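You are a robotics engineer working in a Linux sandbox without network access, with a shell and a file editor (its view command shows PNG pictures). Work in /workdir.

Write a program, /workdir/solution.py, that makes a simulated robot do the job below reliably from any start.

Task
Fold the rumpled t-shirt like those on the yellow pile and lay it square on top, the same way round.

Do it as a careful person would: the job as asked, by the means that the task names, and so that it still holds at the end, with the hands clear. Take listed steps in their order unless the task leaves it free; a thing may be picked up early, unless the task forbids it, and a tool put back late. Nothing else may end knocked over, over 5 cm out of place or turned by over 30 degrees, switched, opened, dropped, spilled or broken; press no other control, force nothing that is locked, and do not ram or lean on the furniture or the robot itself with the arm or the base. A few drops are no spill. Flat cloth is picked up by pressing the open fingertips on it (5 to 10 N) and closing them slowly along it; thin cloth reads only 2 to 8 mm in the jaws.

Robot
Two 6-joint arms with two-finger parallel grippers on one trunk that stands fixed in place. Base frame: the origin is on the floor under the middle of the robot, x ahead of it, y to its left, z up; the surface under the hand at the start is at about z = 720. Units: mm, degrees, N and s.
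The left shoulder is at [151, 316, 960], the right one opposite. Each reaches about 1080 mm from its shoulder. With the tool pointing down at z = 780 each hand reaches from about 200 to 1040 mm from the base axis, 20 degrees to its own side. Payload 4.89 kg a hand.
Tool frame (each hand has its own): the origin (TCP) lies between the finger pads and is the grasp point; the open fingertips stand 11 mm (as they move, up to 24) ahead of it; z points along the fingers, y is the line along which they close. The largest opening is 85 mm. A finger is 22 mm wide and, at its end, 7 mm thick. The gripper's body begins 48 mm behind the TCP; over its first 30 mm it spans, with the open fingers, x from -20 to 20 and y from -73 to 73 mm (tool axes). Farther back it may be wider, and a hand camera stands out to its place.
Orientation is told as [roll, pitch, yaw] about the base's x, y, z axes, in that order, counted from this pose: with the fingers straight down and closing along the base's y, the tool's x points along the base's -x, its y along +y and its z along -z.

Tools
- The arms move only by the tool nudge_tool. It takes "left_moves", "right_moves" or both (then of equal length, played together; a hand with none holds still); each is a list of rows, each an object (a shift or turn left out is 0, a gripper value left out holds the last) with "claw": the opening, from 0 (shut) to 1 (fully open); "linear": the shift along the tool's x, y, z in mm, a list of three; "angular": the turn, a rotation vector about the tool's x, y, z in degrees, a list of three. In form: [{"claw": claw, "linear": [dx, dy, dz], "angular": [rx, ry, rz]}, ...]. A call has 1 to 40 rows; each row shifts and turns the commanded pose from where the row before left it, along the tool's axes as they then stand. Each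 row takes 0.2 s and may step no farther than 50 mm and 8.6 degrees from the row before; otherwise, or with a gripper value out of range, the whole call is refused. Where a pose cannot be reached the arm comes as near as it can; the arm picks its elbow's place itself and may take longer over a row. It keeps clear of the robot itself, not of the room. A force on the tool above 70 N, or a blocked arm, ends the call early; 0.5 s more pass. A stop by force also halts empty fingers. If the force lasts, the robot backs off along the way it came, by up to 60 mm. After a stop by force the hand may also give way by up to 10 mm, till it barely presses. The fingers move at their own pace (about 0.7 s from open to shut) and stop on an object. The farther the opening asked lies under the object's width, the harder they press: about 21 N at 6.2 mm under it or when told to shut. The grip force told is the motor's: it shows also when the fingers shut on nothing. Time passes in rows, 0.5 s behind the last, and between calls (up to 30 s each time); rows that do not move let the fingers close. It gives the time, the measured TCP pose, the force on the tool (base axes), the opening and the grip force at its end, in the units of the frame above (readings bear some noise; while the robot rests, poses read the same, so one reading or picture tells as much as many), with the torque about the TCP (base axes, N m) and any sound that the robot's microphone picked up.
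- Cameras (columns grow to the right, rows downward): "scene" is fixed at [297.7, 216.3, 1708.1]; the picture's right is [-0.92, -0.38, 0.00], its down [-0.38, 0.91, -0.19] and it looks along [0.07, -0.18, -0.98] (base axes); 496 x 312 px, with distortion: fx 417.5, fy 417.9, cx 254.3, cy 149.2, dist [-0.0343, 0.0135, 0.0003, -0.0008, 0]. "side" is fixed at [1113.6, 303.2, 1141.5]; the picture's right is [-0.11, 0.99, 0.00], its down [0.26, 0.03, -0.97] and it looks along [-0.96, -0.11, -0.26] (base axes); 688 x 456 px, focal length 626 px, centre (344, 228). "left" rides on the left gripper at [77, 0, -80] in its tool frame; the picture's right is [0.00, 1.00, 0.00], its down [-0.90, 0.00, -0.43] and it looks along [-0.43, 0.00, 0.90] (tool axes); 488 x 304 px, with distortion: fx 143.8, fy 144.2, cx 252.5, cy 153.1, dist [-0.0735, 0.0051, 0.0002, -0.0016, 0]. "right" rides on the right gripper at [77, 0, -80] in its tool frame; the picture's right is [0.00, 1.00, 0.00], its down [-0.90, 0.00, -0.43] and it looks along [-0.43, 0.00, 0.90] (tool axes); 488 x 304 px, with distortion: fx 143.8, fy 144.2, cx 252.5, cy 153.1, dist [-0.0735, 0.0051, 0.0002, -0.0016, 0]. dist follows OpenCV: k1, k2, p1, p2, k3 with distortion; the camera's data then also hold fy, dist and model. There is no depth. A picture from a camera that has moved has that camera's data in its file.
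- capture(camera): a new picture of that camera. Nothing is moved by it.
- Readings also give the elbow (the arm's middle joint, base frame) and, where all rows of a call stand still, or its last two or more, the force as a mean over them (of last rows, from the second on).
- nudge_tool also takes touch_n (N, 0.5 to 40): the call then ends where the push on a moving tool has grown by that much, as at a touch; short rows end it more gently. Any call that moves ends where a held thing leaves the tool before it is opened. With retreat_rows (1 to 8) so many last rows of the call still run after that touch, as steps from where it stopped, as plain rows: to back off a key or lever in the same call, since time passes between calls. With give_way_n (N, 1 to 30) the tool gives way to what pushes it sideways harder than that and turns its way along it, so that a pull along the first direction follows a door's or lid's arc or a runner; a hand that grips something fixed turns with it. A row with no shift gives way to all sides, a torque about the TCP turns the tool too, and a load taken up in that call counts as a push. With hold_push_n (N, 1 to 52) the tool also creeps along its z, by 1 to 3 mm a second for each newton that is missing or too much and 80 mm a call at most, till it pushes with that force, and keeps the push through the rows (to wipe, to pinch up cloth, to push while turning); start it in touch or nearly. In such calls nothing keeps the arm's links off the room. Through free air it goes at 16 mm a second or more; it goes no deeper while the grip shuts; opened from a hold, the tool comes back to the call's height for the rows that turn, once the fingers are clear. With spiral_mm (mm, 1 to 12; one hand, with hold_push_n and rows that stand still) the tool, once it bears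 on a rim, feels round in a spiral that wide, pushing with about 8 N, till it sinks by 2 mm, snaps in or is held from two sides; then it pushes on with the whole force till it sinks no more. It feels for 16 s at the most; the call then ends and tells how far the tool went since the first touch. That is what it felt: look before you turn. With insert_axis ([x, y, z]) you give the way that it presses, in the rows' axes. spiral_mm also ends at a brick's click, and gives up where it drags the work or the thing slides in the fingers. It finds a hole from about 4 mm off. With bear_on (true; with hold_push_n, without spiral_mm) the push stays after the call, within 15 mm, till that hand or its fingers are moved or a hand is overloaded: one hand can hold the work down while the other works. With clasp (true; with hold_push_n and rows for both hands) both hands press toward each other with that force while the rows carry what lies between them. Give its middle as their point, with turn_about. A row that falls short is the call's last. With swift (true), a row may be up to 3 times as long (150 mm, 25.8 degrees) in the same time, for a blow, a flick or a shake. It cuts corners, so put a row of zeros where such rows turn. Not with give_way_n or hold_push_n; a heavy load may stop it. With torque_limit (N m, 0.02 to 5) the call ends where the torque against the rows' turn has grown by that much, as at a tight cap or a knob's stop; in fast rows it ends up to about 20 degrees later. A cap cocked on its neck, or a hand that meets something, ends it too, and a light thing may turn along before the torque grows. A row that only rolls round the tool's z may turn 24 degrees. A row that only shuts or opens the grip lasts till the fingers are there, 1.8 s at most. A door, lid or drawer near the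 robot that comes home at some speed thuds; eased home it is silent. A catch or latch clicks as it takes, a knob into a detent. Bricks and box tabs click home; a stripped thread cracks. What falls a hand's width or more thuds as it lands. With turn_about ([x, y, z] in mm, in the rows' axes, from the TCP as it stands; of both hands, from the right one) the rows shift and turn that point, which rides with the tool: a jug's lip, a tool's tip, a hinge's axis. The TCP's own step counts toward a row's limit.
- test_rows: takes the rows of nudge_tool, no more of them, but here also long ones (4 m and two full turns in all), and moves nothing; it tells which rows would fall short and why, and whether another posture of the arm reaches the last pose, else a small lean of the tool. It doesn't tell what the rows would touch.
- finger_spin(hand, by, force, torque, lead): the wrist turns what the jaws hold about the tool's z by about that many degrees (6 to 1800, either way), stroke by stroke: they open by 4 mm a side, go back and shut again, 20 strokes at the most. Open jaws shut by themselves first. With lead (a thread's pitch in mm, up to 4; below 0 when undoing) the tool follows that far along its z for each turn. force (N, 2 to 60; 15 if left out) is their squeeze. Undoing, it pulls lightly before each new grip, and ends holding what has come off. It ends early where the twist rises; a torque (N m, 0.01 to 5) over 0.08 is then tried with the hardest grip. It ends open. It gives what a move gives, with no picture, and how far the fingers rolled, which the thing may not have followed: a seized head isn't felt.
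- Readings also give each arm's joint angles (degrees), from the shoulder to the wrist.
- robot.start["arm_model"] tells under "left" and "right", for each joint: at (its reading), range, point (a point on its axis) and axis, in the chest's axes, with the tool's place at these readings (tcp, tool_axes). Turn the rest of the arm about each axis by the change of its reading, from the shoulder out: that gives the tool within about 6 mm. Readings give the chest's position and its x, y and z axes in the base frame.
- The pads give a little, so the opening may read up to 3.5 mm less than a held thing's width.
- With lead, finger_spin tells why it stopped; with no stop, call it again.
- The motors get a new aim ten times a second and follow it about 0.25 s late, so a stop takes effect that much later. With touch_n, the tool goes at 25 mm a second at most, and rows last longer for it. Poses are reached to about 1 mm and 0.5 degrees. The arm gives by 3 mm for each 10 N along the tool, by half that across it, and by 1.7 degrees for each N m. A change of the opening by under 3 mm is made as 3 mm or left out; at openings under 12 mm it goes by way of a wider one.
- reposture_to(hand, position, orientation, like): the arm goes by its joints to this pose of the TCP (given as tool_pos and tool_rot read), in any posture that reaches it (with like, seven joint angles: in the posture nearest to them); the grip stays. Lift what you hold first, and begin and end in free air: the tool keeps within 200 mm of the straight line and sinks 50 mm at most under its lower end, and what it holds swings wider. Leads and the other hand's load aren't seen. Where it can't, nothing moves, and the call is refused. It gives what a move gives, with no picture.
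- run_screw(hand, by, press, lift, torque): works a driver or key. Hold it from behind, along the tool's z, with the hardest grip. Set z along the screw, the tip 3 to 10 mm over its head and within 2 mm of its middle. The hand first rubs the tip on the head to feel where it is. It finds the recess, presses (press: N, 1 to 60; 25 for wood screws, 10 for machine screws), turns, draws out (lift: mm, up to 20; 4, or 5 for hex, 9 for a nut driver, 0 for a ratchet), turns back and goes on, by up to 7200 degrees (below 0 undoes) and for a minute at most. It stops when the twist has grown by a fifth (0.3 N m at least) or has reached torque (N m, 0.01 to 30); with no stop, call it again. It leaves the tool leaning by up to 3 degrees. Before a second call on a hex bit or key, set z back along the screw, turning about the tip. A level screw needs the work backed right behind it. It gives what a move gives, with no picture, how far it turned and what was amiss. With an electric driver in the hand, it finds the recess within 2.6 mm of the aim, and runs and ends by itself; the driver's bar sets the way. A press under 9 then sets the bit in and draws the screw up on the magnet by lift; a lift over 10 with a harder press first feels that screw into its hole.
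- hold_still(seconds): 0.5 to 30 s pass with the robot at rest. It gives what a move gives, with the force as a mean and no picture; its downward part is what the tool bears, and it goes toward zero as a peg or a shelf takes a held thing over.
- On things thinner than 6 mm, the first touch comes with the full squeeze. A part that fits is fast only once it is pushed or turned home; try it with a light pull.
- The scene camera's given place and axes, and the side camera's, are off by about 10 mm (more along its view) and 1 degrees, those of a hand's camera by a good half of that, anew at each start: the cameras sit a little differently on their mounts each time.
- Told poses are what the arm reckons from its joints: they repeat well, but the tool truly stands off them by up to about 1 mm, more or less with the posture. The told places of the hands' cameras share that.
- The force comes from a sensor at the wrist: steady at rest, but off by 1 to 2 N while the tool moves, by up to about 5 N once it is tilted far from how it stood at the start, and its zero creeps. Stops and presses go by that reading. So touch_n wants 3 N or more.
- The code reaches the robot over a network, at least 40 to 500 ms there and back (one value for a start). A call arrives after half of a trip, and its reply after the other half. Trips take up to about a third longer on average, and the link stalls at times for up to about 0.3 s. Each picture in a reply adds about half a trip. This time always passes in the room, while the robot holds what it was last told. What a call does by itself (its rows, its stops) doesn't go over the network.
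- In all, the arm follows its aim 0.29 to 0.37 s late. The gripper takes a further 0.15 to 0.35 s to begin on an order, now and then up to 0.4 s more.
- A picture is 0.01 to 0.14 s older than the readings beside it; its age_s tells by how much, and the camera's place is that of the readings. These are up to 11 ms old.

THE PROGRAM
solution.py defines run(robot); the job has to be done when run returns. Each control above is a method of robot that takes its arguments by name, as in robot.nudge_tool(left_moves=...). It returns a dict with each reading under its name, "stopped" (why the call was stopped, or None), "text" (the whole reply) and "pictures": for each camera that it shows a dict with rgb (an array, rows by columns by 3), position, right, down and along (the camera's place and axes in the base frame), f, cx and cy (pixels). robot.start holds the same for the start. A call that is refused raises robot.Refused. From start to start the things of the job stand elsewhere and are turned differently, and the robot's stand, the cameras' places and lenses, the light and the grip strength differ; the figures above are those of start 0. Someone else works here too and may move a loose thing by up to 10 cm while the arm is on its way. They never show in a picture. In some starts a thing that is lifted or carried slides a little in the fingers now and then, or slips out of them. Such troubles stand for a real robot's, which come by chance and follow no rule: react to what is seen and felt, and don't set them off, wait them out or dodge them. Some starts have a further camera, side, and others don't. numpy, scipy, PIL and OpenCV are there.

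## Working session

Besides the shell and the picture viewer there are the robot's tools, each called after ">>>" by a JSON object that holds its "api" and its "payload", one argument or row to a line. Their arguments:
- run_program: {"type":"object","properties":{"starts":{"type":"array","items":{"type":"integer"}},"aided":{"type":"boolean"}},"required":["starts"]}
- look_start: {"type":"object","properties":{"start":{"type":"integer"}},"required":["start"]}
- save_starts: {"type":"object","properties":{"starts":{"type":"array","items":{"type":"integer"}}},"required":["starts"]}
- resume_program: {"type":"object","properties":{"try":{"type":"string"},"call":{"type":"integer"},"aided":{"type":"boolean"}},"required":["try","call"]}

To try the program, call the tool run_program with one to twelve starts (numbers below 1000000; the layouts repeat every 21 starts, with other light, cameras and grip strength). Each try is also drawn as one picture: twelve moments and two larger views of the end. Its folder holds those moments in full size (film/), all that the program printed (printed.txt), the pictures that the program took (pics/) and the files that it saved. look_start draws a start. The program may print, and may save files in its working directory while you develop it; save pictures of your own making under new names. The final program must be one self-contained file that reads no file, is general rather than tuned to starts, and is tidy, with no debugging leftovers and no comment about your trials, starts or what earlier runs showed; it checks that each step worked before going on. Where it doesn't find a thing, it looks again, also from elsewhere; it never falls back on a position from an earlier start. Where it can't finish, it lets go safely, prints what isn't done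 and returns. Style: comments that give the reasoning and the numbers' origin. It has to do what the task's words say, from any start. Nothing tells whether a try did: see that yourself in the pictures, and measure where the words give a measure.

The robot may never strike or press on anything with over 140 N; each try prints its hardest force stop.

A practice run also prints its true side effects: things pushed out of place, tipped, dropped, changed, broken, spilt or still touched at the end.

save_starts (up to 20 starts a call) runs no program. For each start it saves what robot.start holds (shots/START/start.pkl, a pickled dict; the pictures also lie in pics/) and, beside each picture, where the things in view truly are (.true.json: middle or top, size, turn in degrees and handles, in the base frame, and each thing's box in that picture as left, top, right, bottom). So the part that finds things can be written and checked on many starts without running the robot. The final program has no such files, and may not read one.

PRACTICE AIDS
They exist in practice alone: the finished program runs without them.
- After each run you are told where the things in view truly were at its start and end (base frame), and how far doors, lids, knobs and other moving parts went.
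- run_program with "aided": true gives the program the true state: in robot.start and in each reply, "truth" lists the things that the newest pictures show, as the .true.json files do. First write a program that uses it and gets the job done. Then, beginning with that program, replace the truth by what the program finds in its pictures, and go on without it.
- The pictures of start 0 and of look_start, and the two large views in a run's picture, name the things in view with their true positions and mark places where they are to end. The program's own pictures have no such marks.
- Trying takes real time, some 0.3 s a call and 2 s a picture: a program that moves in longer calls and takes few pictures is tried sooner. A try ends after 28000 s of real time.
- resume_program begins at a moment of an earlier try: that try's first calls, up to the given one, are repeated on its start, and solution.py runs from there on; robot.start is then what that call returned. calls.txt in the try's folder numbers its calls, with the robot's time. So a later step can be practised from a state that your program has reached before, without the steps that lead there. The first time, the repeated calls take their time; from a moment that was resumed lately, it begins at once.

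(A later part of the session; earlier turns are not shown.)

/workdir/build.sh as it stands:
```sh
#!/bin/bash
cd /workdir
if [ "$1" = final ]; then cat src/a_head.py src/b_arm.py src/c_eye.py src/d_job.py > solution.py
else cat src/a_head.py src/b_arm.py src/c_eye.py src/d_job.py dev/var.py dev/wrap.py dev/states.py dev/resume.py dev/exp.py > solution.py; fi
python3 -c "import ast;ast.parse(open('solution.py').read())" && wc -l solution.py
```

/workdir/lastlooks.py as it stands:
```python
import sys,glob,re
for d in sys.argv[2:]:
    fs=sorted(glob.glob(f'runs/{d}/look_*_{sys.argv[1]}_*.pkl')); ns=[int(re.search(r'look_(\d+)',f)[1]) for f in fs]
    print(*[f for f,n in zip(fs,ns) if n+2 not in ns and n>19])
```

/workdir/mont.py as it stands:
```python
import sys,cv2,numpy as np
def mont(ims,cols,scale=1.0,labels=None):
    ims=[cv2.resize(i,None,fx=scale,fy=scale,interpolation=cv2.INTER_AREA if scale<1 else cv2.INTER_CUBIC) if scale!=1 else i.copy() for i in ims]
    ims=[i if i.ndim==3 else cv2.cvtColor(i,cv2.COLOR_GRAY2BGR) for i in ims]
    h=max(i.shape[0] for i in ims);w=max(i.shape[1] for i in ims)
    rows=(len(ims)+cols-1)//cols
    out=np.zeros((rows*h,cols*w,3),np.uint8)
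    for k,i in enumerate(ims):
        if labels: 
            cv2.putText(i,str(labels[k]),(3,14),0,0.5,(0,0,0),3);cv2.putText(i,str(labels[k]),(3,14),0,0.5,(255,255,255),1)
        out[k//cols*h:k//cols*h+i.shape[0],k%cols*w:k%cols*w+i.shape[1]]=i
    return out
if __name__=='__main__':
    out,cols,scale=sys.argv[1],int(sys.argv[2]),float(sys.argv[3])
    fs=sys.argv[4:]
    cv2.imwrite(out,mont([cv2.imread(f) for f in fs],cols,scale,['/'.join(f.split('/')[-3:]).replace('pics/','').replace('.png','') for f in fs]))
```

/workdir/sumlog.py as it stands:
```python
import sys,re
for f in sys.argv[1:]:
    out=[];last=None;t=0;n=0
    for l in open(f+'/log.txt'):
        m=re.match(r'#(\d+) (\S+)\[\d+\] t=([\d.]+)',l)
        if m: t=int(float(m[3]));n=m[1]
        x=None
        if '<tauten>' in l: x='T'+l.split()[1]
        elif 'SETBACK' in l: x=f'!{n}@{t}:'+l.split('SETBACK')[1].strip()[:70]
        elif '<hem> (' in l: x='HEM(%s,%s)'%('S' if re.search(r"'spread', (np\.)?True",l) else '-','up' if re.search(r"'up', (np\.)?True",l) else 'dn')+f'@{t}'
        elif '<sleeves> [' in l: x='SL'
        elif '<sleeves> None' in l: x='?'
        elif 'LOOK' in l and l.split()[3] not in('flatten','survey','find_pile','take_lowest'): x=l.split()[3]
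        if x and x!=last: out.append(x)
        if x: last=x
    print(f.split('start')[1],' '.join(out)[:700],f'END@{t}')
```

>>> {"api": "run_program", "payload": {
  "starts": [4,8],
  "aided": true
}}

```text
start 4: the program ran to its end; ended at 36 s after 20 calls; force stops 0; side effects: none; picture: runs/015_start4/film.png
truly, at the start (base frame, mm): tour t-shirt middle [527.0, -144.0, 757.0], its own corners (two of the hem, then the upper outer ends) [[612.0, -136.0, 722.0], [526.0, -172.0, 722.0], [491.0, -48.0, 721.0], [599.0, -206.0, 721.0]], the middle of its top edge [428.0, -95.0, 727.0], 17% lying open
truly, at the end (base frame, mm): tour t-shirt middle [527.0, -144.0, 757.0], its own corners (two of the hem, then the upper outer ends) [[612.0, -136.0, 722.0], [526.0, -172.0, 722.0], [491.0, -48.0, 721.0], [599.0, -206.0, 721.0]], the middle of its top edge [428.0, -95.0, 727.0], 17% lying open; folded tour t-shirt middle [1073.0, -74.0, 772.0], turned -9.0 degrees; folded tour t-shirt middle [1078.0, -77.0, 751.0], turned -8.0 degrees; folded tour t-shirt middle [1087.0, -71.0, 730.0], turned -10.0 degrees; rack leaflet middle [1180.0, 437.0, 853.0], turned -180.0 degrees
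e(poses([pile.frame], beside), step=30)
    ~~~~~~~~~~^^^^^^^^^^^^^^^^^^^^^^^^^^^^^^^^^^^^^^
  File "solution.py", line 1430, in traced
    try: r=f(self,*a,**k)
           ~^^^^^^^^^^^^^
  File "solution.py", line 285, in move
    raise Setback(trouble)
<run_path>.Setback: stopped in row 3 (left hand): the arm was blocked (forearm on something outside); the commanded pose is now the measured one

start 8: the program ran to its end; ended at 46 s after 22 calls; force stops 0; side effects: ts pile was pushed out of place; ts pile was pushed out of place; ts pile is still touched; ts pile is still touched; ts pile is still touched; picture: runs/015_start8/film.png
truly, at the start (base frame, mm): tour t-shirt middle [467.0, -234.0, 757.0], its own corners (two of the hem, then the upper outer ends) [[548.0, -261.0, 722.0], [455.0, -259.0, 722.0], [472.0, -132.0, 721.0], [508.0, -319.0, 721.0]], the middle of its top edge [396.0, -149.0, 727.0], 17% lying open
truly, at the end (base frame, mm): tour t-shirt middle [467.0, -234.0, 757.0], its own corners (two of the hem, then the upper outer ends) [[548.0, -261.0, 722.0], [455.0, -259.0, 722.0], [472.0, -132.0, 721.0], [508.0, -319.0, 721.0]], the middle of its top edge [396.0, -149.0, 727.0], 17% lying open; folded tour t-shirt middle [818.0, -141.0, 759.0], turned -35.0 degrees; folded tour t-shirt middle [959.0, -109.0, 730.0], turned 13.0 degrees; folded tour t-shirt middle [814.0, -152.0, 803.0], turned -46.0 degrees
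(self,*a,**k)
           ~^^^^^^^^^^^^^
  File "solution.py", line 1229, in slide_pile
    clasp(poses(frames, {h: pile.frame.local(hands.tip(h)[:2]) for h in HANDS}))
    ~~~~~^^^^^^^^^^^^^^^^^^^^^^^^^^^^^^^^^^^^^^^^^^^^^^^^^^^^^^^^^^^^^^^^^^^^^^^
  File "solution.py", line 1220, in clasp
    raise Setback("the pile is not between the hands")
<run_path>.Setback: the pile is not between the hands
```

```bash
cd /workdir; for s in 4 8; do cut -c1-330 runs/015_start$s/log.txt | head -50; done
```

```text
layout 4
#1 survey.travel.move[7] t=2.1 w=1  l:[560,251,1104][0,0,0] o85.3 F[-1,-1,0] r:[560,-249,1104][0,0,0] o85.3 F[0,0,0]
#2 LOOK left survey [[612,-136,722],[526,-172,722],[491,-48,721],[599,-206,721],[428,-95,727]] 0.17 856.0
#3 LOOK right survey [[612,-136,722],[526,-172,722],[491,-48,721],[599,-206,721],[428,-95,727]] 0.17 856.0
#4 survey.travel.move[12] t=5.5 w=4  l:[520,249,1085][0,0,-90] o85.3 F[0,0,0] r:[520,-251,1084][0,0,90] o85.3 F[0,0,0]
#5 LOOK left survey [[612,-136,722],[526,-172,722],[491,-48,721],[599,-206,721],[428,-95,727]] 0.17 856.0
#6 LOOK right survey [[612,-136,722],[526,-172,722],[491,-48,721],[599,-206,721],[428,-95,727]] 0.17 856.0
#7 survey.travel.move[21] t=10.6 w=9  l:[520,280,1083][0,0,70] o85.3 F[0,0,0] r:[520,-280,1084][0,0,-70] o85.3 F[0,0,0]
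#8 LOOK left survey [[612,-136,722],[526,-172,722],[491,-48,721],[599,-206,721],[428,-95,727]] 0.17 856.0
#9 LOOK right survey [[612,-136,722],[526,-172,722],[491,-48,721],[599,-206,721],[428,-95,727]] 0.17 856.0
#10 survey.travel.move[9] t=13.4 w=12  l:[520,230,964][0,0,0] o85.3 F[0,0,0] r:[520,-231,964][0,0,0] o85.3 F[0,0,0]
#11 LOOK left survey [[612,-136,722],[526,-172,722],[491,-48,721],[599,-206,721],[428,-95,727]] 0.17 856.0
#12 LOOK right survey [[612,-136,722],[526,-172,722],[491,-48,721],[599,-206,721],[428,-95,727]] 0.17 856.0
#13 view_over.travel.move[19] t=20.4 w=19  l:[941,104,979][-4,20,148] o85.3 F[0,0,0] r:[379,-440,1083][0,0,0] o85.3 F[0,0,0]
#14 LOOK left find_pile [[612,-136,722],[526,-172,722],[491,-48,721],[599,-206,721],[428,-95,727]] 0.17 856.0
#15 view_over.travel.move[19] t=26.0 w=22  l:[380,440,1085][0,0,0] o85.3 F[0,-1,0] r:[946,-121,979][4,20,-149] o85.3 F[-1,1,0]
#16 LOOK right find_pile [[612,-136,722],[526,-172,722],[491,-48,721],[599,-206,721],[428,-95,727]] 0.17 856.0
  <box> [1075,-76] 81.4 235 213 out 4 widths [197,209,215,217]
  <survey> (np.float64(0.0), '[311,-372,1353,332]', {'left': [0.6, 0.1, 0.2, -1.2, -3.5, 0.2], 'right': [0.5, 0.4, -0.4, 4.6, 4.1, 1.9]}, 'pile', '[1075,-76]', np.float64(81.4), 235, 213, np.float64(776.0))
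PILE [('[1073,-74,772]', -9.0), ('[1078,-77,751]', -8.0), ('[1087,-71,730]', -10.0)]
#17 view_over.travel.move[1] t=28.1 w=25  l:[380,440,1084][0,0,0] o85.3 F[0,0,0] r:[947,-120,977][4,20,-149] o85.3 F[-1,1,0]
#18 LOOK right check_pile [[612,-136,722],[526,-172,722],[491,-48,721],[599,-206,721],[428,-95,727]] 0.17 856.0
  <box> [1075,-76] 81.3 234 213 out 3 widths [197,209,215,216]
  <check_pile> ('[1075,-76]', np.float64(81.3), 234, 213, np.float64(776.0), '[-23,10]')
#19 slide_pile.travel.move[29] t=35.0 w=30  l:[1036,99,875][35,-22,-111] o0.0 F[-1,0,0] r:[994,-230,879][-8,-22,85] o0.0 F[0,0,-1]
#20 reach_pile.slide_pile.move[5] t=36.0 w=31 stopped in row 3 (left hand): the arm was blocked (forearm o l:[1034,98,859][34,-22,-111] o0.0 F[-2,1,0] r:[994,-230,862][-6,-22,84] o0.0 F[0,1,0]
    !! ['the left forearm leant on something, up to 56 N']
  <move> SETBACK stopped in row 3 (left hand): the arm was blocked (forearm on something outside); the commanded pose is now the measured one
  <slide_pile> SETBACK stopped in row 3 (left hand): the arm was blocked (forearm on something outside); the commanded pose is now the measured one
Traceback (most recent call last):
  File "solution.py", line 1471, in run
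    if FRESH: FRESH(Job(spy),spy)
              ~~~~~^^^^^^^^^^^^^^
  File "solution.py", line 1518, in far_test
    job.reach_pile(); _piles(spy)
    ~~~~~~~~~~~~~~^^
  File "solution.py", line 1240, in reach_pile
    self.slide_pile(Frame((self.shirt_at[0] + 330, -110 * frame.u[1]), np.clip(frame.angle, -35, 35)))
    ~~~~~~~~~~~~~~~^^^^^^^^^^^^^^^^^^^^^^^^^^^^^^^^^^^^^^^^^^^^^^^^^^^^^^^^^^^^^^^^^^^^^^^^^^^^^^^^^^^
  File "solution.py", line 1430, in traced
    try: r=f(self,*a,**k)
           ~^^^^^^^^^^^^^
  File "solution.py", line 1224, in slide_pile
    hands.move(poses([pile.frame], beside), step=30)
    ~~~~~~~~~~^^^^^^^^^^^^^^^^^^^^^^^^^^^^^^^^^^^^^^
  File "solution.py", line 1430, in traced
    try: r=f(self,*a,**k)
           ~^^^^^^^^^^^^^
  File "solution.py", line 285, in move
    raise Setback(trouble)
layout 8
#1 survey.travel.move[6] t=2.8 w=1  l:[561,249,1104][0,0,0] o85.3 F[0,0,0] r:[560,-250,1104][0,0,0] o85.3 F[0,-1,0]
#2 LOOK left survey [[548,-261,722],[455,-259,722],[472,-132,721],[508,-319,721],[396,-149,727]] 0.17 856.0
#3 LOOK right survey [[548,-261,722],[455,-259,722],[472,-132,721],[508,-319,721],[396,-149,727]] 0.17 856.0
#4 survey.travel.move[12] t=7.0 w=5  l:[519,250,1085][0,0,-90] o85.3 F[1,-1,0] r:[520,-250,1084][0,0,90] o85.3 F[0,0,0]
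#5 LOOK left survey [[548,-261,722],[455,-259,722],[472,-132,721],[508,-319,721],[396,-149,727]] 0.17 856.0
#6 LOOK right survey [[548,-261,722],[455,-259,722],[472,-132,721],[508,-319,721],[396,-149,727]] 0.17 856.0
#7 survey.travel.move[20] t=12.0 w=9  l:[520,280,1084][0,0,70] o85.3 F[0,0,0] r:[520,-280,1083][0,0,-70] o85.3 F[0,0,0]
#8 LOOK left survey [[548,-261,722],[455,-259,722],[472,-132,721],[508,-319,721],[396,-149,727]] 0.17 856.0
#9 LOOK right survey [[548,-261,722],[455,-259,722],[472,-132,721],[508,-319,721],[396,-149,727]] 0.17 856.0
#10 survey.travel.move[9] t=14.7 w=13  l:[519,230,964][0,0,0] o85.3 F[0,1,0] r:[520,-230,964][0,0,0] o85.3 F[0,0,0]
#11 LOOK left survey [[548,-261,722],[455,-259,722],[472,-132,721],[508,-319,721],[396,-149,727]] 0.17 856.0
#12 LOOK right survey [[548,-261,722],[455,-259,722],[472,-132,721],[508,-319,721],[396,-149,727]] 0.17 856.0
#13 view_over.travel.move[19] t=21.3 w=22  l:[885,83,979][-4,20,145] o85.3 F[-1,0,0] r:[380,-441,1082][0,0,0] o85.3 F[0,0,0]
#14 LOOK left find_pile [[548,-261,722],[455,-259,722],[472,-132,721],[508,-319,721],[396,-149,727]] 0.17 856.0
#15 view_over.travel.move[19] t=26.8 w=27  l:[379,439,1082][0,0,0] o85.3 F[1,0,0] r:[884,-130,978][4,19,-148] o85.3 F[-1,0,0]
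#16 LOOK right find_pile [[548,-261,722],[455,-259,722],[472,-132,721],[508,-319,721],[396,-149,727]] 0.17 856.0
  <box> [995,-92] 103.6 236 217 out 4 widths [197,213,217,219]
  <survey> (np.float64(0.1), '[311,-372,1396,331]', {'left': [0.0, 0.0, 0.0, 0.0, 0.0, 0.0], 'right': [0.6, 0.1, -0.1, 0.7, 2.6, -9.8]}, 'pile', '[995,-92]', np.float64(103.6), 236, 217, np.float64(768.0))
PILE [('[991,-91,772]', 14.0), ('[986,-91,751]', 16.0), ('[990,-83,730]', 13.0)]
#17 view_over.travel.move[1] t=28.1 w=30  l:[380,440,1085][0,0,0] o85.3 F[0,0,0] r:[888,-130,978][4,19,-148] o85.3 F[-1,1,-1]
#18 LOOK right check_pile [[548,-261,722],[455,-259,722],[472,-132,721],[508,-319,721],[396,-149,727]] 0.17 856.0
  <box> [995,-92] 103.8 237 216 out 3 widths [197,213,217,218]
  <check_pile> ('[995,-92]', np.float64(103.8), 237, 216, np.float64(768.0), '[-25,9]')
#19 slide_pile.travel.move[32] t=35.5 w=38  l:[903,56,872][0,-20,-76] o0.0 F[0,1,0] r:[977,-265,871][-11,-19,107] o0.0 F[0,2,0]
#20 reach_pile.slide_pile.move[4] t=37.0 w=40  l:[903,55,756][0,-20,-76] o0.0 F[0,0,0] r:[978,-265,755][-6,-20,106] o0.0 F[1,2,0]
#21 slide_pile.clasp.move[10] t=39.7 w=44  l:[911,24,757][0,-20,-76] o0.0 F[-3,7,4] r:[972,-233,756][-6,-19,106] o0.0 F[1,-4,0]
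#22 slide_pile.clasp.move[25] t=45.5 w=59  l:[855,-12,756][8,-16,-148] o0.0 F[1,4,5] r:[658,-112,756][0,-20,35] o0.0 F[-1,0,-1]
  <slide_pile> SETBACK the pile is not between the hands
Traceback (most recent call last):
  File "solution.py", line 1471, in run
    if FRESH: FRESH(Job(spy),spy)
              ~~~~~^^^^^^^^^^^^^^
  File "solution.py", line 1518, in far_test
    job.reach_pile(); _piles(spy)
    ~~~~~~~~~~~~~~^^
  File "solution.py", line 1240, in reach_pile
    self.slide_pile(Frame((self.shirt_at[0] + 330, -110 * frame.u[1]), np.clip(frame.angle, -35, 35)))
    ~~~~~~~~~~~~~~~^^^^^^^^^^^^^^^^^^^^^^^^^^^^^^^^^^^^^^^^^^^^^^^^^^^^^^^^^^^^^^^^^^^^^^^^^^^^^^^^^^^
  File "solution.py", line 1430, in traced
    try: r=f(self,*a,**k)
           ~^^^^^^^^^^^^^
  File "solution.py", line 1229, in slide_pile
    clasp(poses(frames, {h: pile.frame.local(hands.tip(h)[:2]) for h in HANDS}))
    ~~~~~^^^^^^^^^^^^^^^^^^^^^^^^^^^^^^^^^^^^^^^^^^^^^^^^^^^^^^^^^^^^^^^^^^^^^^^
  File "solution.py", line 1220, in clasp
    raise Setback("the pile is not between the hands")
<run_path>.Setback: the pile is not between the hands
```

View /workdir/runs/015_start4/film.png

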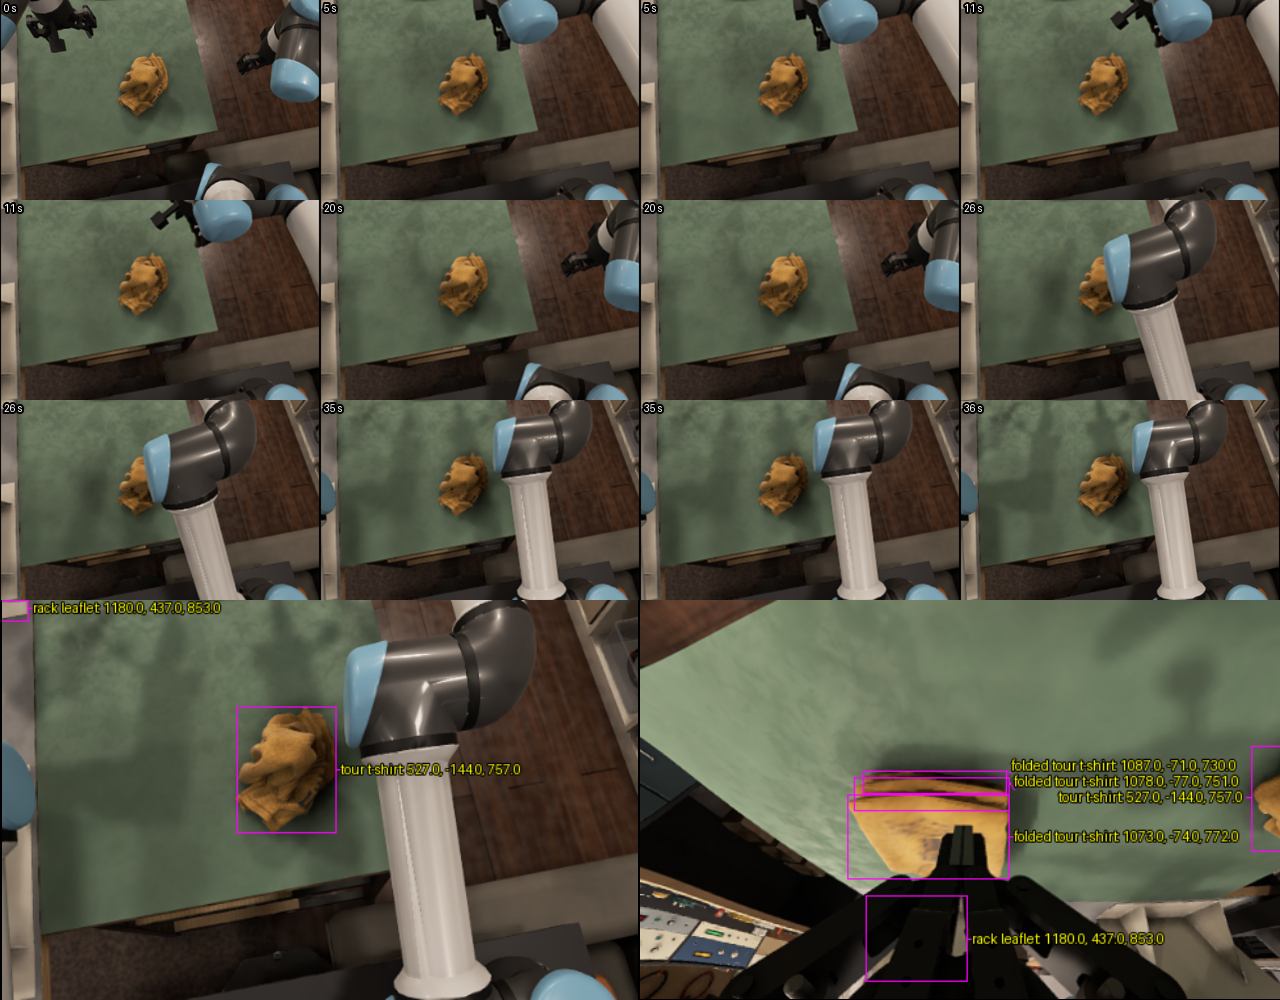

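View /workdir/runs/015_start8/film.png

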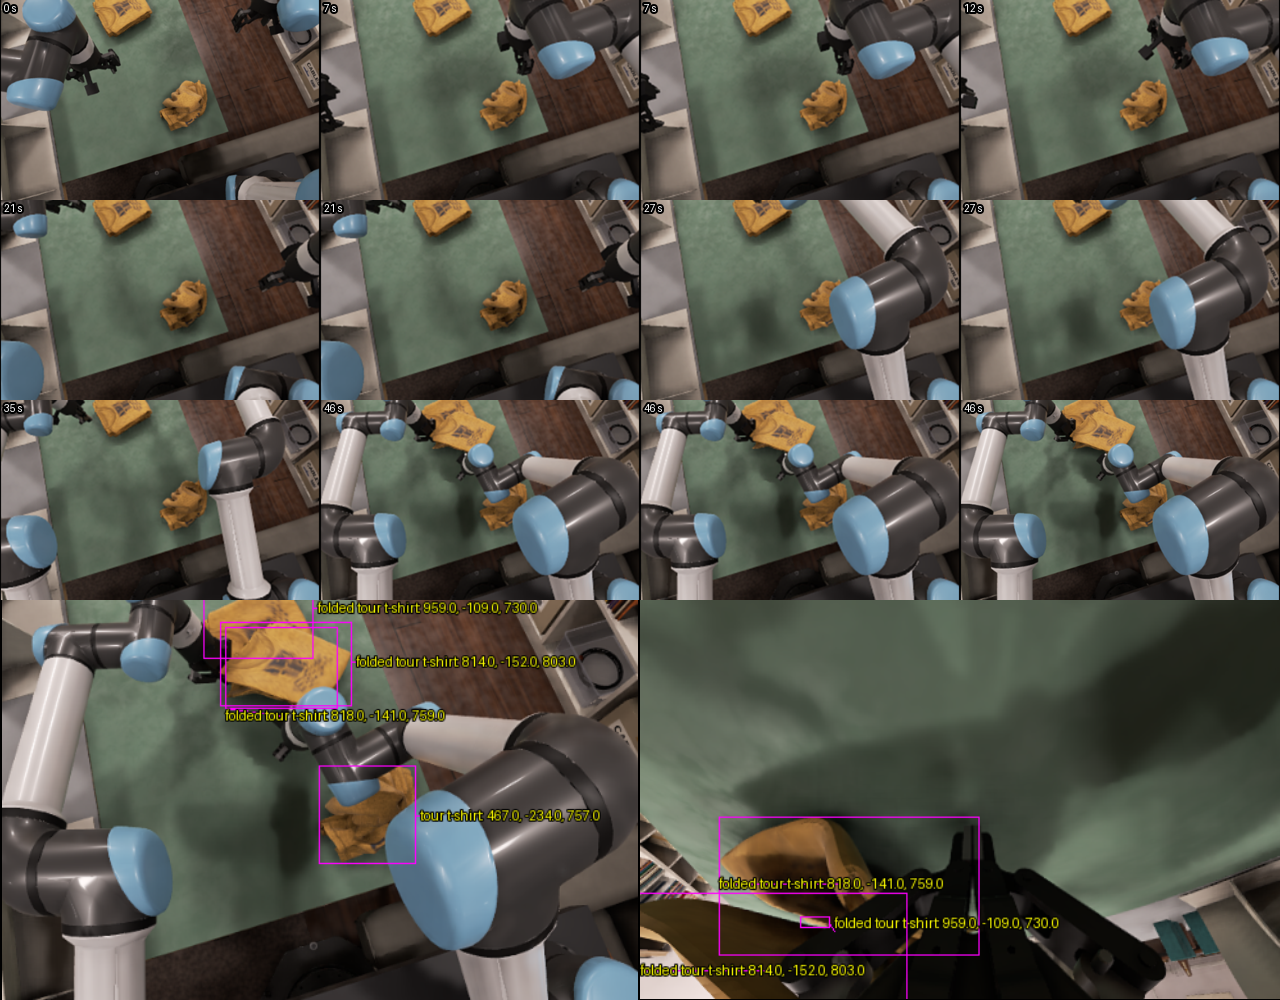

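```bash
cd /workdir && sed -i 's/        if FRESH: FRESH(Job(spy),spy)/        if FRESH and layout in (4,8): FRESH(Job(spy),spy)/' dev/wrap.py && ./build.sh && python3 mock.py 5 0 | tail -3
```

```text
1520 solution.py
272 None [24.0, 1.0, 0.94, -0.05, -0.13, 0.0, 0.84]
The shirt lies folded on the pile.
cpu 5.1 t 279
```

>>> {"api": "run_program", "payload": {
  "starts": [84,85,86,87,89,91,93,97,98,100,103,104],
  "aided": true
}}

```text
start 84: the program ran to its end; ended at 261 s after 104 calls; force stops 0; side effects: none; picture: runs/016_start84/film.png
truly, at the start (base frame, mm): tour t-shirt middle [374.0, 290.0, 757.0], its own corners (two of the hem, then the upper outer ends) [[342.0, 212.0, 722.0], [350.0, 305.0, 722.0], [476.0, 278.0, 721.0], [286.0, 255.0, 721.0]], the middle of its top edge [464.0, 356.0, 727.0], 17% lying open; folded tour t-shirt middle [370.0, -327.0, 772.0], turned -76.0 degrees
truly, at the end (base frame, mm): tour t-shirt middle [346.0, -330.0, 794.0], its own corners (two of the hem, then the upper outer ends) [[437.0, -240.0, 787.0], [471.0, -379.0, 792.0], [365.0, -291.0, 803.0], [381.0, -334.0, 787.0]], the middle of its top edge [468.0, -291.0, 784.0], 29% lying open; folded tour t-shirt middle [370.0, -327.0, 772.0], turned -76.0 degrees; folded tour t-shirt middle [370.0, -322.0, 751.0], turned -75.0 degrees; folded tour t-shirt middle [377.0, -326.0, 730.0], turned -77.0 degrees
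254 the shirt does not lie square on the pile [30.0, 0.95, 0.72, 3.78, -0.49, 8.0, 29.62]
Not done: the shirt does not lie square on the pile

start 85: the program ran to its end; ended at 324 s after 113 calls; force stops 0; side effects: none; picture: runs/016_start85/film.png
truly, at the start (base frame, mm): tour t-shirt middle [443.0, 213.0, 757.0], its own corners (two of the hem, then the upper outer ends) [[469.0, 132.0, 722.0], [416.0, 208.0, 722.0], [530.0, 268.0, 721.0], [398.0, 129.0, 721.0]], the middle of its top edge [471.0, 320.0, 727.0], 17% lying open
truly, at the end (base frame, mm): tour t-shirt middle [483.0, -334.0, 794.0], its own corners (two of the hem, then the upper outer ends) [[587.0, -234.0, 784.0], [586.0, -406.0, 788.0], [541.0, -312.0, 787.0], [511.0, -359.0, 790.0]], the middle of its top edge [616.0, -308.0, 772.0], 31% lying open; folded tour t-shirt middle [482.0, -341.0, 772.0], turned -91.0 degrees; folded tour t-shirt middle [480.0, -341.0, 751.0], turned -90.0 degrees; folded tour t-shirt middle [486.0, -349.0, 730.0], turned -93.0 degrees
315 the shirt does not lie square on the pile [28.0, 0.91, 0.72, 26.79, 8.02, 12.0, 23.19]
Not done: the shirt does not lie square on the pile

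start 86: the program ran to its end; ended at 278 s after 104 calls; force stops 0; side effects: none; picture: runs/016_start86/film.png
truly, at the start (base frame, mm): tour t-shirt middle [391.0, 261.0, 757.0], its own corners (two of the hem, then the upper outer ends) [[372.0, 179.0, 722.0], [365.0, 272.0, 722.0], [494.0, 265.0, 721.0], [310.0, 213.0, 721.0]], the middle of its top edge [469.0, 340.0, 727.0], 17% lying open
truly, at the end (base frame, mm): tour t-shirt middle [482.0, -317.0, 795.0], its own corners (two of the hem, then the upper outer ends) [[575.0, -225.0, 787.0], [597.0, -354.0, 793.0], [516.0, -291.0, 800.0], [490.0, -335.0, 793.0]], the middle of its top edge [611.0, -293.0, 778.0], 28% lying open; folded tour t-shirt middle [483.0, -317.0, 772.0], turned -82.0 degrees; folded tour t-shirt middle [484.0, -311.0, 751.0], turned -80.0 degrees; folded tour t-shirt middle [491.0, -316.0, 730.0], turned -83.0 degrees
270 None [32.0, 0.94, 0.77, 21.26, -7.61, 2.0, 17.72]
The shirt lies folded on the pile.

start 87: the program ran to its end; ended at 624 s after 191 calls; force stops 0; side effects: none; picture: runs/016_start87/film.png
truly, at the start (base frame, mm): tour t-shirt middle [361.0, 186.0, 757.0], its own corners (two of the hem, then the upper outer ends) [[363.0, 101.0, 722.0], [333.0, 190.0, 722.0], [459.0, 216.0, 721.0], [295.0, 119.0, 721.0]], the middle of its top edge [417.0, 282.0, 727.0], 17% lying open
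truly, at the end (base frame, mm): tour t-shirt middle [568.0, -44.0, 743.0], its own corners (two of the hem, then the upper outer ends) [[564.0, 164.0, 722.0], [523.0, -74.0, 722.0], [529.0, -97.0, 778.0], [540.0, 149.0, 735.0]], the middle of its top edge [555.0, -71.0, 748.0], 25% lying open; folded tour t-shirt middle [448.0, -402.0, 772.0], turned -72.0 degrees; folded tour t-shirt middle [447.0, -400.0, 751.0], turned -71.0 degrees; folded tour t-shirt middle [455.0, -401.0, 730.0], turned -74.0 degrees
Not done: the cloth has left a hand

start 89: the program ran to its end; ended at 423 s after 137 calls; force stops 0; side effects: none; picture: runs/016_start89/film.png
truly, at the start (base frame, mm): tour t-shirt middle [449.0, 206.0, 757.0], its own corners (two of the hem, then the upper outer ends) [[416.0, 127.0, 722.0], [426.0, 220.0, 722.0], [551.0, 192.0, 721.0], [361.0, 171.0, 721.0]], the middle of its top edge [540.0, 270.0, 727.0], 17% lying open
truly, at the end (base frame, mm): tour t-shirt middle [512.0, -382.0, 794.0], its own corners (two of the hem, then the upper outer ends) [[633.0, -417.0, 789.0], [569.0, -493.0, 787.0], [568.0, -378.0, 793.0], [525.0, -430.0, 789.0]], the middle of its top edge [610.0, -456.0, 784.0], 28% lying open; folded tour t-shirt middle [525.0, -384.0, 772.0], turned -121.0 degrees; folded tour t-shirt middle [523.0, -379.0, 751.0], turned -120.0 degrees; folded tour t-shirt middle [525.0, -387.0, 730.0], turned -123.0 degrees
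410 None [30.0, 0.93, 0.78, 8.72, -11.91, -4.0, 10.94]
The shirt lies folded on the pile.

start 91: the program ran to its end; ended at 476 s after 160 calls; force stops 0; side effects: none; picture: runs/016_start91/film.png
truly, at the start (base frame, mm): tour t-shirt middle [353.0, 209.0, 757.0], its own corners (two of the hem, then the upper outer ends) [[331.0, 127.0, 722.0], [327.0, 220.0, 722.0], [456.0, 209.0, 721.0], [270.0, 163.0, 721.0]], the middle of its top edge [434.0, 284.0, 727.0], 17% lying open
truly, at the end (base frame, mm): tour t-shirt middle [455.0, -362.0, 794.0], its own corners (two of the hem, then the upper outer ends) [[567.0, -383.0, 785.0], [498.0, -495.0, 788.0], [458.0, -378.0, 797.0], [504.0, -406.0, 787.0]], the middle of its top edge [565.0, -427.0, 775.0], 30% lying open; folded tour t-shirt middle [457.0, -363.0, 772.0], turned -121.0 degrees; folded tour t-shirt middle [454.0, -358.0, 751.0], turned -120.0 degrees; folded tour t-shirt middle [457.0, -366.0, 730.0], turned -123.0 degrees
467 None [34.0, 0.9, 0.75, 20.9, -0.76, 2.0, 14.1]
The shirt lies folded on the pile.

start 93: the program ran to its end; ended at 388 s after 139 calls; force stops 0; side effects: none; picture: runs/016_start93/film.png
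truly, at the start (base frame, mm): tour t-shirt middle [375.0, 189.0, 757.0], its own corners (two of the hem, then the upper outer ends) [[382.0, 104.0, 722.0], [347.0, 190.0, 722.0], [471.0, 224.0, 721.0], [313.0, 117.0, 721.0]], the middle of its top edge [425.0, 288.0, 727.0], 17% lying open
truly, at the end (base frame, mm): tour t-shirt middle [489.0, -392.0, 794.0], its own corners (two of the hem, then the upper outer ends) [[635.0, -350.0, 796.0], [566.0, -501.0, 789.0], [512.0, -376.0, 791.0], [484.0, -418.0, 787.0]], the middle of its top edge [615.0, -434.0, 784.0], 30% lying open; folded tour t-shirt middle [498.0, -394.0, 772.0], turned -108.0 degrees; folded tour t-shirt middle [495.0, -398.0, 751.0], turned -107.0 degrees; folded tour t-shirt middle [499.0, -403.0, 730.0], turned -110.0 degrees
380 None [32.0, 0.89, 0.74, 15.39, 3.42, -2.0, 18.34]
The shirt lies folded on the pile.

start 97: the program ran to its end; ended at 695 s after 235 calls; force stops 0; side effects: none; picture: runs/016_start97/film.png
truly, at the start (base frame, mm): tour t-shirt middle [400.0, 193.0, 757.0], its own corners (two of the hem, then the upper outer ends) [[412.0, 109.0, 722.0], [372.0, 194.0, 722.0], [495.0, 233.0, 721.0], [342.0, 119.0, 721.0]], the middle of its top edge [446.0, 295.0, 727.0], 17% lying open; folded tour t-shirt middle [501.0, -318.0, 772.0], turned -115.0 degrees; folded tour t-shirt middle [498.0, -316.0, 751.0], turned -114.0 degrees
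truly, at the end (base frame, mm): tour t-shirt middle [500.0, -320.0, 795.0], its own corners (two of the hem, then the upper outer ends) [[604.0, -335.0, 801.0], [568.0, -434.0, 789.0], [531.0, -318.0, 803.0], [498.0, -356.0, 793.0]], the middle of its top edge [617.0, -375.0, 778.0], 28% lying open; folded tour t-shirt middle [501.0, -318.0, 772.0], turned -115.0 degrees; folded tour t-shirt middle [498.0, -316.0, 751.0], turned -114.0 degrees; folded tour t-shirt middle [501.0, -321.0, 730.0], turned -116.0 degrees
688 None [34.0, 0.92, 0.74, 24.99, 6.43, 0.0, 19.43]
The shirt lies folded on the pile.

start 98: the program ran to its end; ended at 374 s after 124 calls; force stops 0; side effects: none; picture: runs/016_start98/film.png
truly, at the start (base frame, mm): tour t-shirt middle [370.0, 214.0, 757.0], its own corners (two of the hem, then the upper outer ends) [[332.0, 138.0, 722.0], [347.0, 230.0, 722.0], [471.0, 193.0, 721.0], [280.0, 186.0, 721.0]], the middle of its top edge [465.0, 272.0, 727.0], 17% lying open
truly, at the end (base frame, mm): tour t-shirt middle [538.0, -332.0, 795.0], its own corners (two of the hem, then the upper outer ends) [[662.0, -293.0, 792.0], [582.0, -471.0, 777.0], [590.0, -360.0, 791.0], [583.0, -345.0, 787.0]], the middle of its top edge [651.0, -367.0, 770.0], 30% lying open; folded tour t-shirt middle [528.0, -330.0, 772.0], turned -113.0 degrees; folded tour t-shirt middle [526.0, -330.0, 751.0], turned -112.0 degrees; folded tour t-shirt middle [529.0, -335.0, 730.0], turned -114.0 degrees
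364 the shirt does not lie square on the pile [34.0, 0.9, 0.78, 36.62, -0.42, 4.0, 12.79]
Not done: the shirt does not lie square on the pile

start 100: the program ran to its end; ended at 636 s after 185 calls; force stops 0; side effects: none; picture: runs/016_start100/film.png
truly, at the start (base frame, mm): tour t-shirt middle [397.0, 214.0, 757.0], its own corners (two of the hem, then the upper outer ends) [[374.0, 132.0, 722.0], [372.0, 225.0, 722.0], [500.0, 213.0, 721.0], [314.0, 169.0, 721.0]], the middle of its top edge [479.0, 289.0, 727.0], 17% lying open
truly, at the end (base frame, mm): tour t-shirt middle [522.0, -58.0, 737.0], its own corners (two of the hem, then the upper outer ends) [[546.0, -168.0, 726.0], [533.0, -131.0, 773.0], [554.0, -50.0, 721.0], [575.0, 150.0, 723.0]], the middle of its top edge [543.0, 47.0, 722.0], 35% lying open; folded tour t-shirt middle [345.0, -425.0, 772.0], turned -95.0 degrees; folded tour t-shirt middle [342.0, -428.0, 751.0], turned -94.0 degrees; folded tour t-shirt middle [348.0, -436.0, 730.0], turned -96.0 degrees
Not done: the cloth has left a hand

start 103: the program ran to its end; ended at 655 s after 205 calls; force stops 0; side effects: none; picture: runs/016_start103/film.png
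truly, at the start (base frame, mm): tour t-shirt middle [478.0, 193.0, 757.0], its own corners (two of the hem, then the upper outer ends) [[491.0, 109.0, 722.0], [450.0, 193.0, 722.0], [572.0, 235.0, 721.0], [421.0, 118.0, 721.0]], the middle of its top edge [521.0, 296.0, 727.0], 17% lying open
truly, at the end (base frame, mm): tour t-shirt middle [611.0, 9.0, 725.0], its own corners (two of the hem, then the upper outer ends) [[379.0, -150.0, 734.0], [373.0, 188.0, 724.0], [721.0, 267.0, 728.0], [732.0, -223.0, 740.0]], the middle of its top edge [656.0, -16.0, 726.0], 72% lying open; folded tour t-shirt middle [441.0, -379.0, 772.0], turned -82.0 degrees; folded tour t-shirt middle [441.0, -373.0, 751.0], turned -81.0 degrees; folded tour t-shirt middle [449.0, -378.0, 730.0], turned -84.0 degrees
Not done: the shirt is not spread out

start 104: the program ran to its end; ended at 663 s after 207 calls; force stops 0; side effects: none; picture: runs/016_start104/film.png
truly, at the start (base frame, mm): tour t-shirt middle [479.0, 194.0, 757.0], its own corners (two of the hem, then the upper outer ends) [[445.0, 116.0, 722.0], [456.0, 208.0, 722.0], [581.0, 178.0, 721.0], [391.0, 161.0, 721.0]], the middle of its top edge [571.0, 256.0, 727.0], 17% lying open
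truly, at the end (base frame, mm): tour t-shirt middle [561.0, -372.0, 795.0], its own corners (two of the hem, then the upper outer ends) [[647.0, -267.0, 801.0], [673.0, -427.0, 798.0], [590.0, -348.0, 796.0], [593.0, -308.0, 800.0]], the middle of its top edge [695.0, -354.0, 773.0], 29% lying open; folded tour t-shirt middle [562.0, -372.0, 772.0], turned -81.0 degrees; folded tour t-shirt middle [563.0, -367.0, 751.0], turned -80.0 degrees; folded tour t-shirt middle [570.0, -371.0, 730.0], turned -82.0 degrees
651 the shirt does not lie square on the pile [32.0, 0.93, 0.73, 29.43, -7.07, 4.0, 26.1]
Not done: the shirt does not lie square on the pile
```

```bash
cd /workdir; python3 sumlog.py runs/016_start*; python3 v.py tmp/a.png 3 1.1 p $(python3 lastlooks.py fault_on_pile $(cd runs; ls -d 016_start*))
```

```text
100 ? take_trailing_end T515 take_trailing_end T566 SL T523 HEM(-,up)@156 ? T347 HEM(-,dn)@189 ? T347 HEM(-,dn)@220 ? T345 HEM(-,dn)@257 ? T342 HEM(-,dn)@292 ? T346 HEM(-,dn)@326 ? T343 HEM(-,dn)@362 ? take_trailing_end T518 take_trailing_end T512 take_trailing_end T547 SL take_trailing_end T553 SL T524 HEM(-,up)@595 ? !179@615:the cloth has left a hand TSETBACK !179@615:the cloth has left a hand END@635
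103 ? take_trailing_end T422 take_trailing_end T505 take_trailing_end T540 ? take_trailing_end T557 SL T468 SL take_trailing_end T511 take_trailing_end !106@328:the cloth has left a hand TSETBACK !106@328:the cloth has left a hand take_trailing_end T561 ? take_trailing_end T564 SL !143@456:stopped in row 2 (left hand): the held thing left the tool; the comman TSETBACK !143@456:stopped in row 2 (left hand): the held thing left the tool; the comman take_trailing_end !151@485:stopped in row 4 (left hand): the held thing left the tool; the comman take_trailing_end T548 ? take_trailing_end T564 !178@572:stopped in row 7 (right hand): the held thing left the tool; the comma take_trailing_end T564 SL T END@655
104 ? take_trailing_end T383 take_trailing_end T470 take_trailing_end T507 take_trailing_end T537 SL T464 ? take_trailing_end T496 take_trailing_end T454 take_trailing_end T433 take_trailing_end T496 take_trailing_end T516 take_trailing_end T544 SL T478 HEM(-,up)@501 ? T348 HEM(S,dn)@535 ? fold_side fold_in_half check_pile stack fault_on_pile scan END@663
84 ? take_trailing_end T492 take_trailing_end T540 HEM(-,dn)@98 ? T352 HEM(S,up)@127 ? T353 HEM(S,dn)@154 ? fold_side fold_in_half check_pile stack fault_on_pile scan END@260
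85 ? take_trailing_end T442 take_trailing_end T564 SL T524 HEM(-,up)@143 ? T351 HEM(-,dn)@174 ? T340 HEM(S,dn)@210 ? fold_side fold_in_half check_pile stack fault_on_pile scan END@323
86 ? take_trailing_end T485 take_trailing_end T564 SL T523 HEM(-,up)@138 ? T351 HEM(S,dn)@164 ? fold_side fold_in_half check_pile stack fault_on_pile scan END@278
87 ? take_trailing_end T423 take_trailing_end !38@107:the cloth has left a hand TSETBACK !38@107:the cloth has left a hand take_trailing_end T452 take_trailing_end T436 take_trailing_end T553 SL T448 HEM(-,up)@256 ? T353 HEM(S,up)@287 ? T346 HEM(S,up)@324 ? T349 HEM(-,dn)@355 ? T352 HEM(-,dn)@391 ? T349 HEM(-,dn)@425 ? T343 HEM(-,dn)@459 ? take_trailing_end T472 take_trailing_end T440 take_trailing_end T550 SL !185@604:the cloth has left a hand TSETBACK !185@604:the cloth has left a hand END@623
89 ? !22@46:stopped in row 7 (left hand): the held thing left the tool; the comman ? take_trailing_end !37@88:stopped in row 3 (right hand): the held thing left the tool; the comma take_trailing_end T505 take_trailing_end !55@157:stopped in row 5 (left hand): the held thing left the tool; the comman take_trailing_end T564 SL T524 HEM(-,dn)@231 ? T354 HEM(S,up)@264 ? T353 HEM(S,dn)@294 ? fold_side fold_in_half check_pile stack fault_on_pile scan END@422
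91 ? take_trailing_end T467 take_trailing_end T535 SL T441 SL take_trailing_end T401 take_trailing_end T545 HEM(-,up)@242 ? !87@258:stopped in row 4 (left hand): the held thing left the tool; the comman take_trailing_end T564 SL T525 HEM(-,up)@328 ? T354 HEM(S,dn)@356 ? fold_side fold_in_half check_pile stack fault_on_pile scan END@475
93 ? take_trailing_end !28@61:stopped in row 2 (left hand): the held thing left the tool; the comman TSETBACK !28@61:stopped in row 2 (left hand): the held thing left the tool; the comman take_trailing_end T501 take_trailing_end T543 ? take_trailing_end T561 ? take_trailing_end T561 HEM(-,up)@234 ? T353 HEM(S,dn)@269 ? fold_side fold_in_half check_pile stack fault_on_pile scan END@388
97 ? take_trailing_end T471 take_trailing_end T489 take_trailing_end !48@133:stopped in row 2 (left hand): the held thing left the tool; the comman TSETBACK !48@133:stopped in row 2 (left hand): the held thing left the tool; the comman take_trailing_end T523 take_trailing_end T531 ? take_trailing_end T563 SL T443 SL take_trailing_end T513 take_trailing_end T564 ? take_trailing_end T552 HEM(-,dn)@423 ? !149@439:stopped in row 13 (right hand): the held thing left the tool; the comm take_trailing_end T551 SL T523 HEM(-,dn)@513 ? T348 HEM(S,up)@547 ? T351 HEM(S,dn)@582 ? fold_side fold_in_half check_pile stack fault_on_pile scan END@694
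98 ? take_trailing_end T420 !31@77:stopped in row 2 (right hand): the held thing left the tool; the comma ? take_trailing_end T565 SL T524 HEM(-,dn)@175 ? T347 HEM(S,up)@208 ? T344 HEM(S,dn)@245 ? fold_side fold_in_half check_pile stack fault_on_pile scan END@374
```

View /workdir/tmp/a.png

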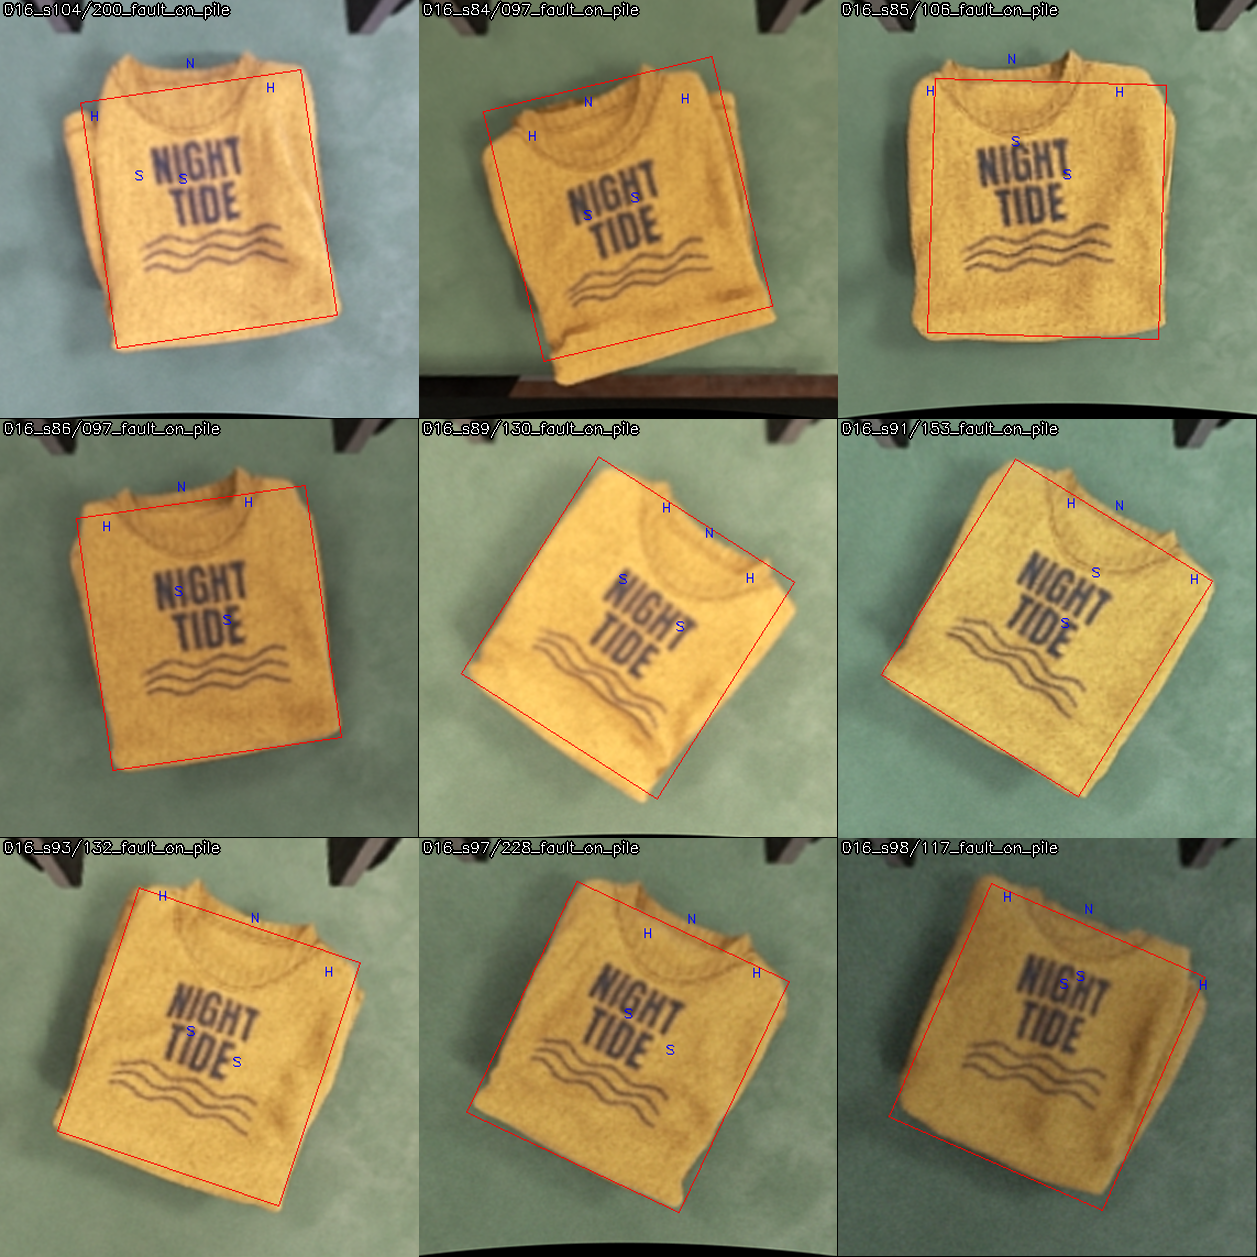

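```bash
cd /workdir && python3 v.py tmp/a.png 6 0.55 o $(python3 lastlooks.py flatten 016_start100 016_start87)
```

```text
(no output)
```

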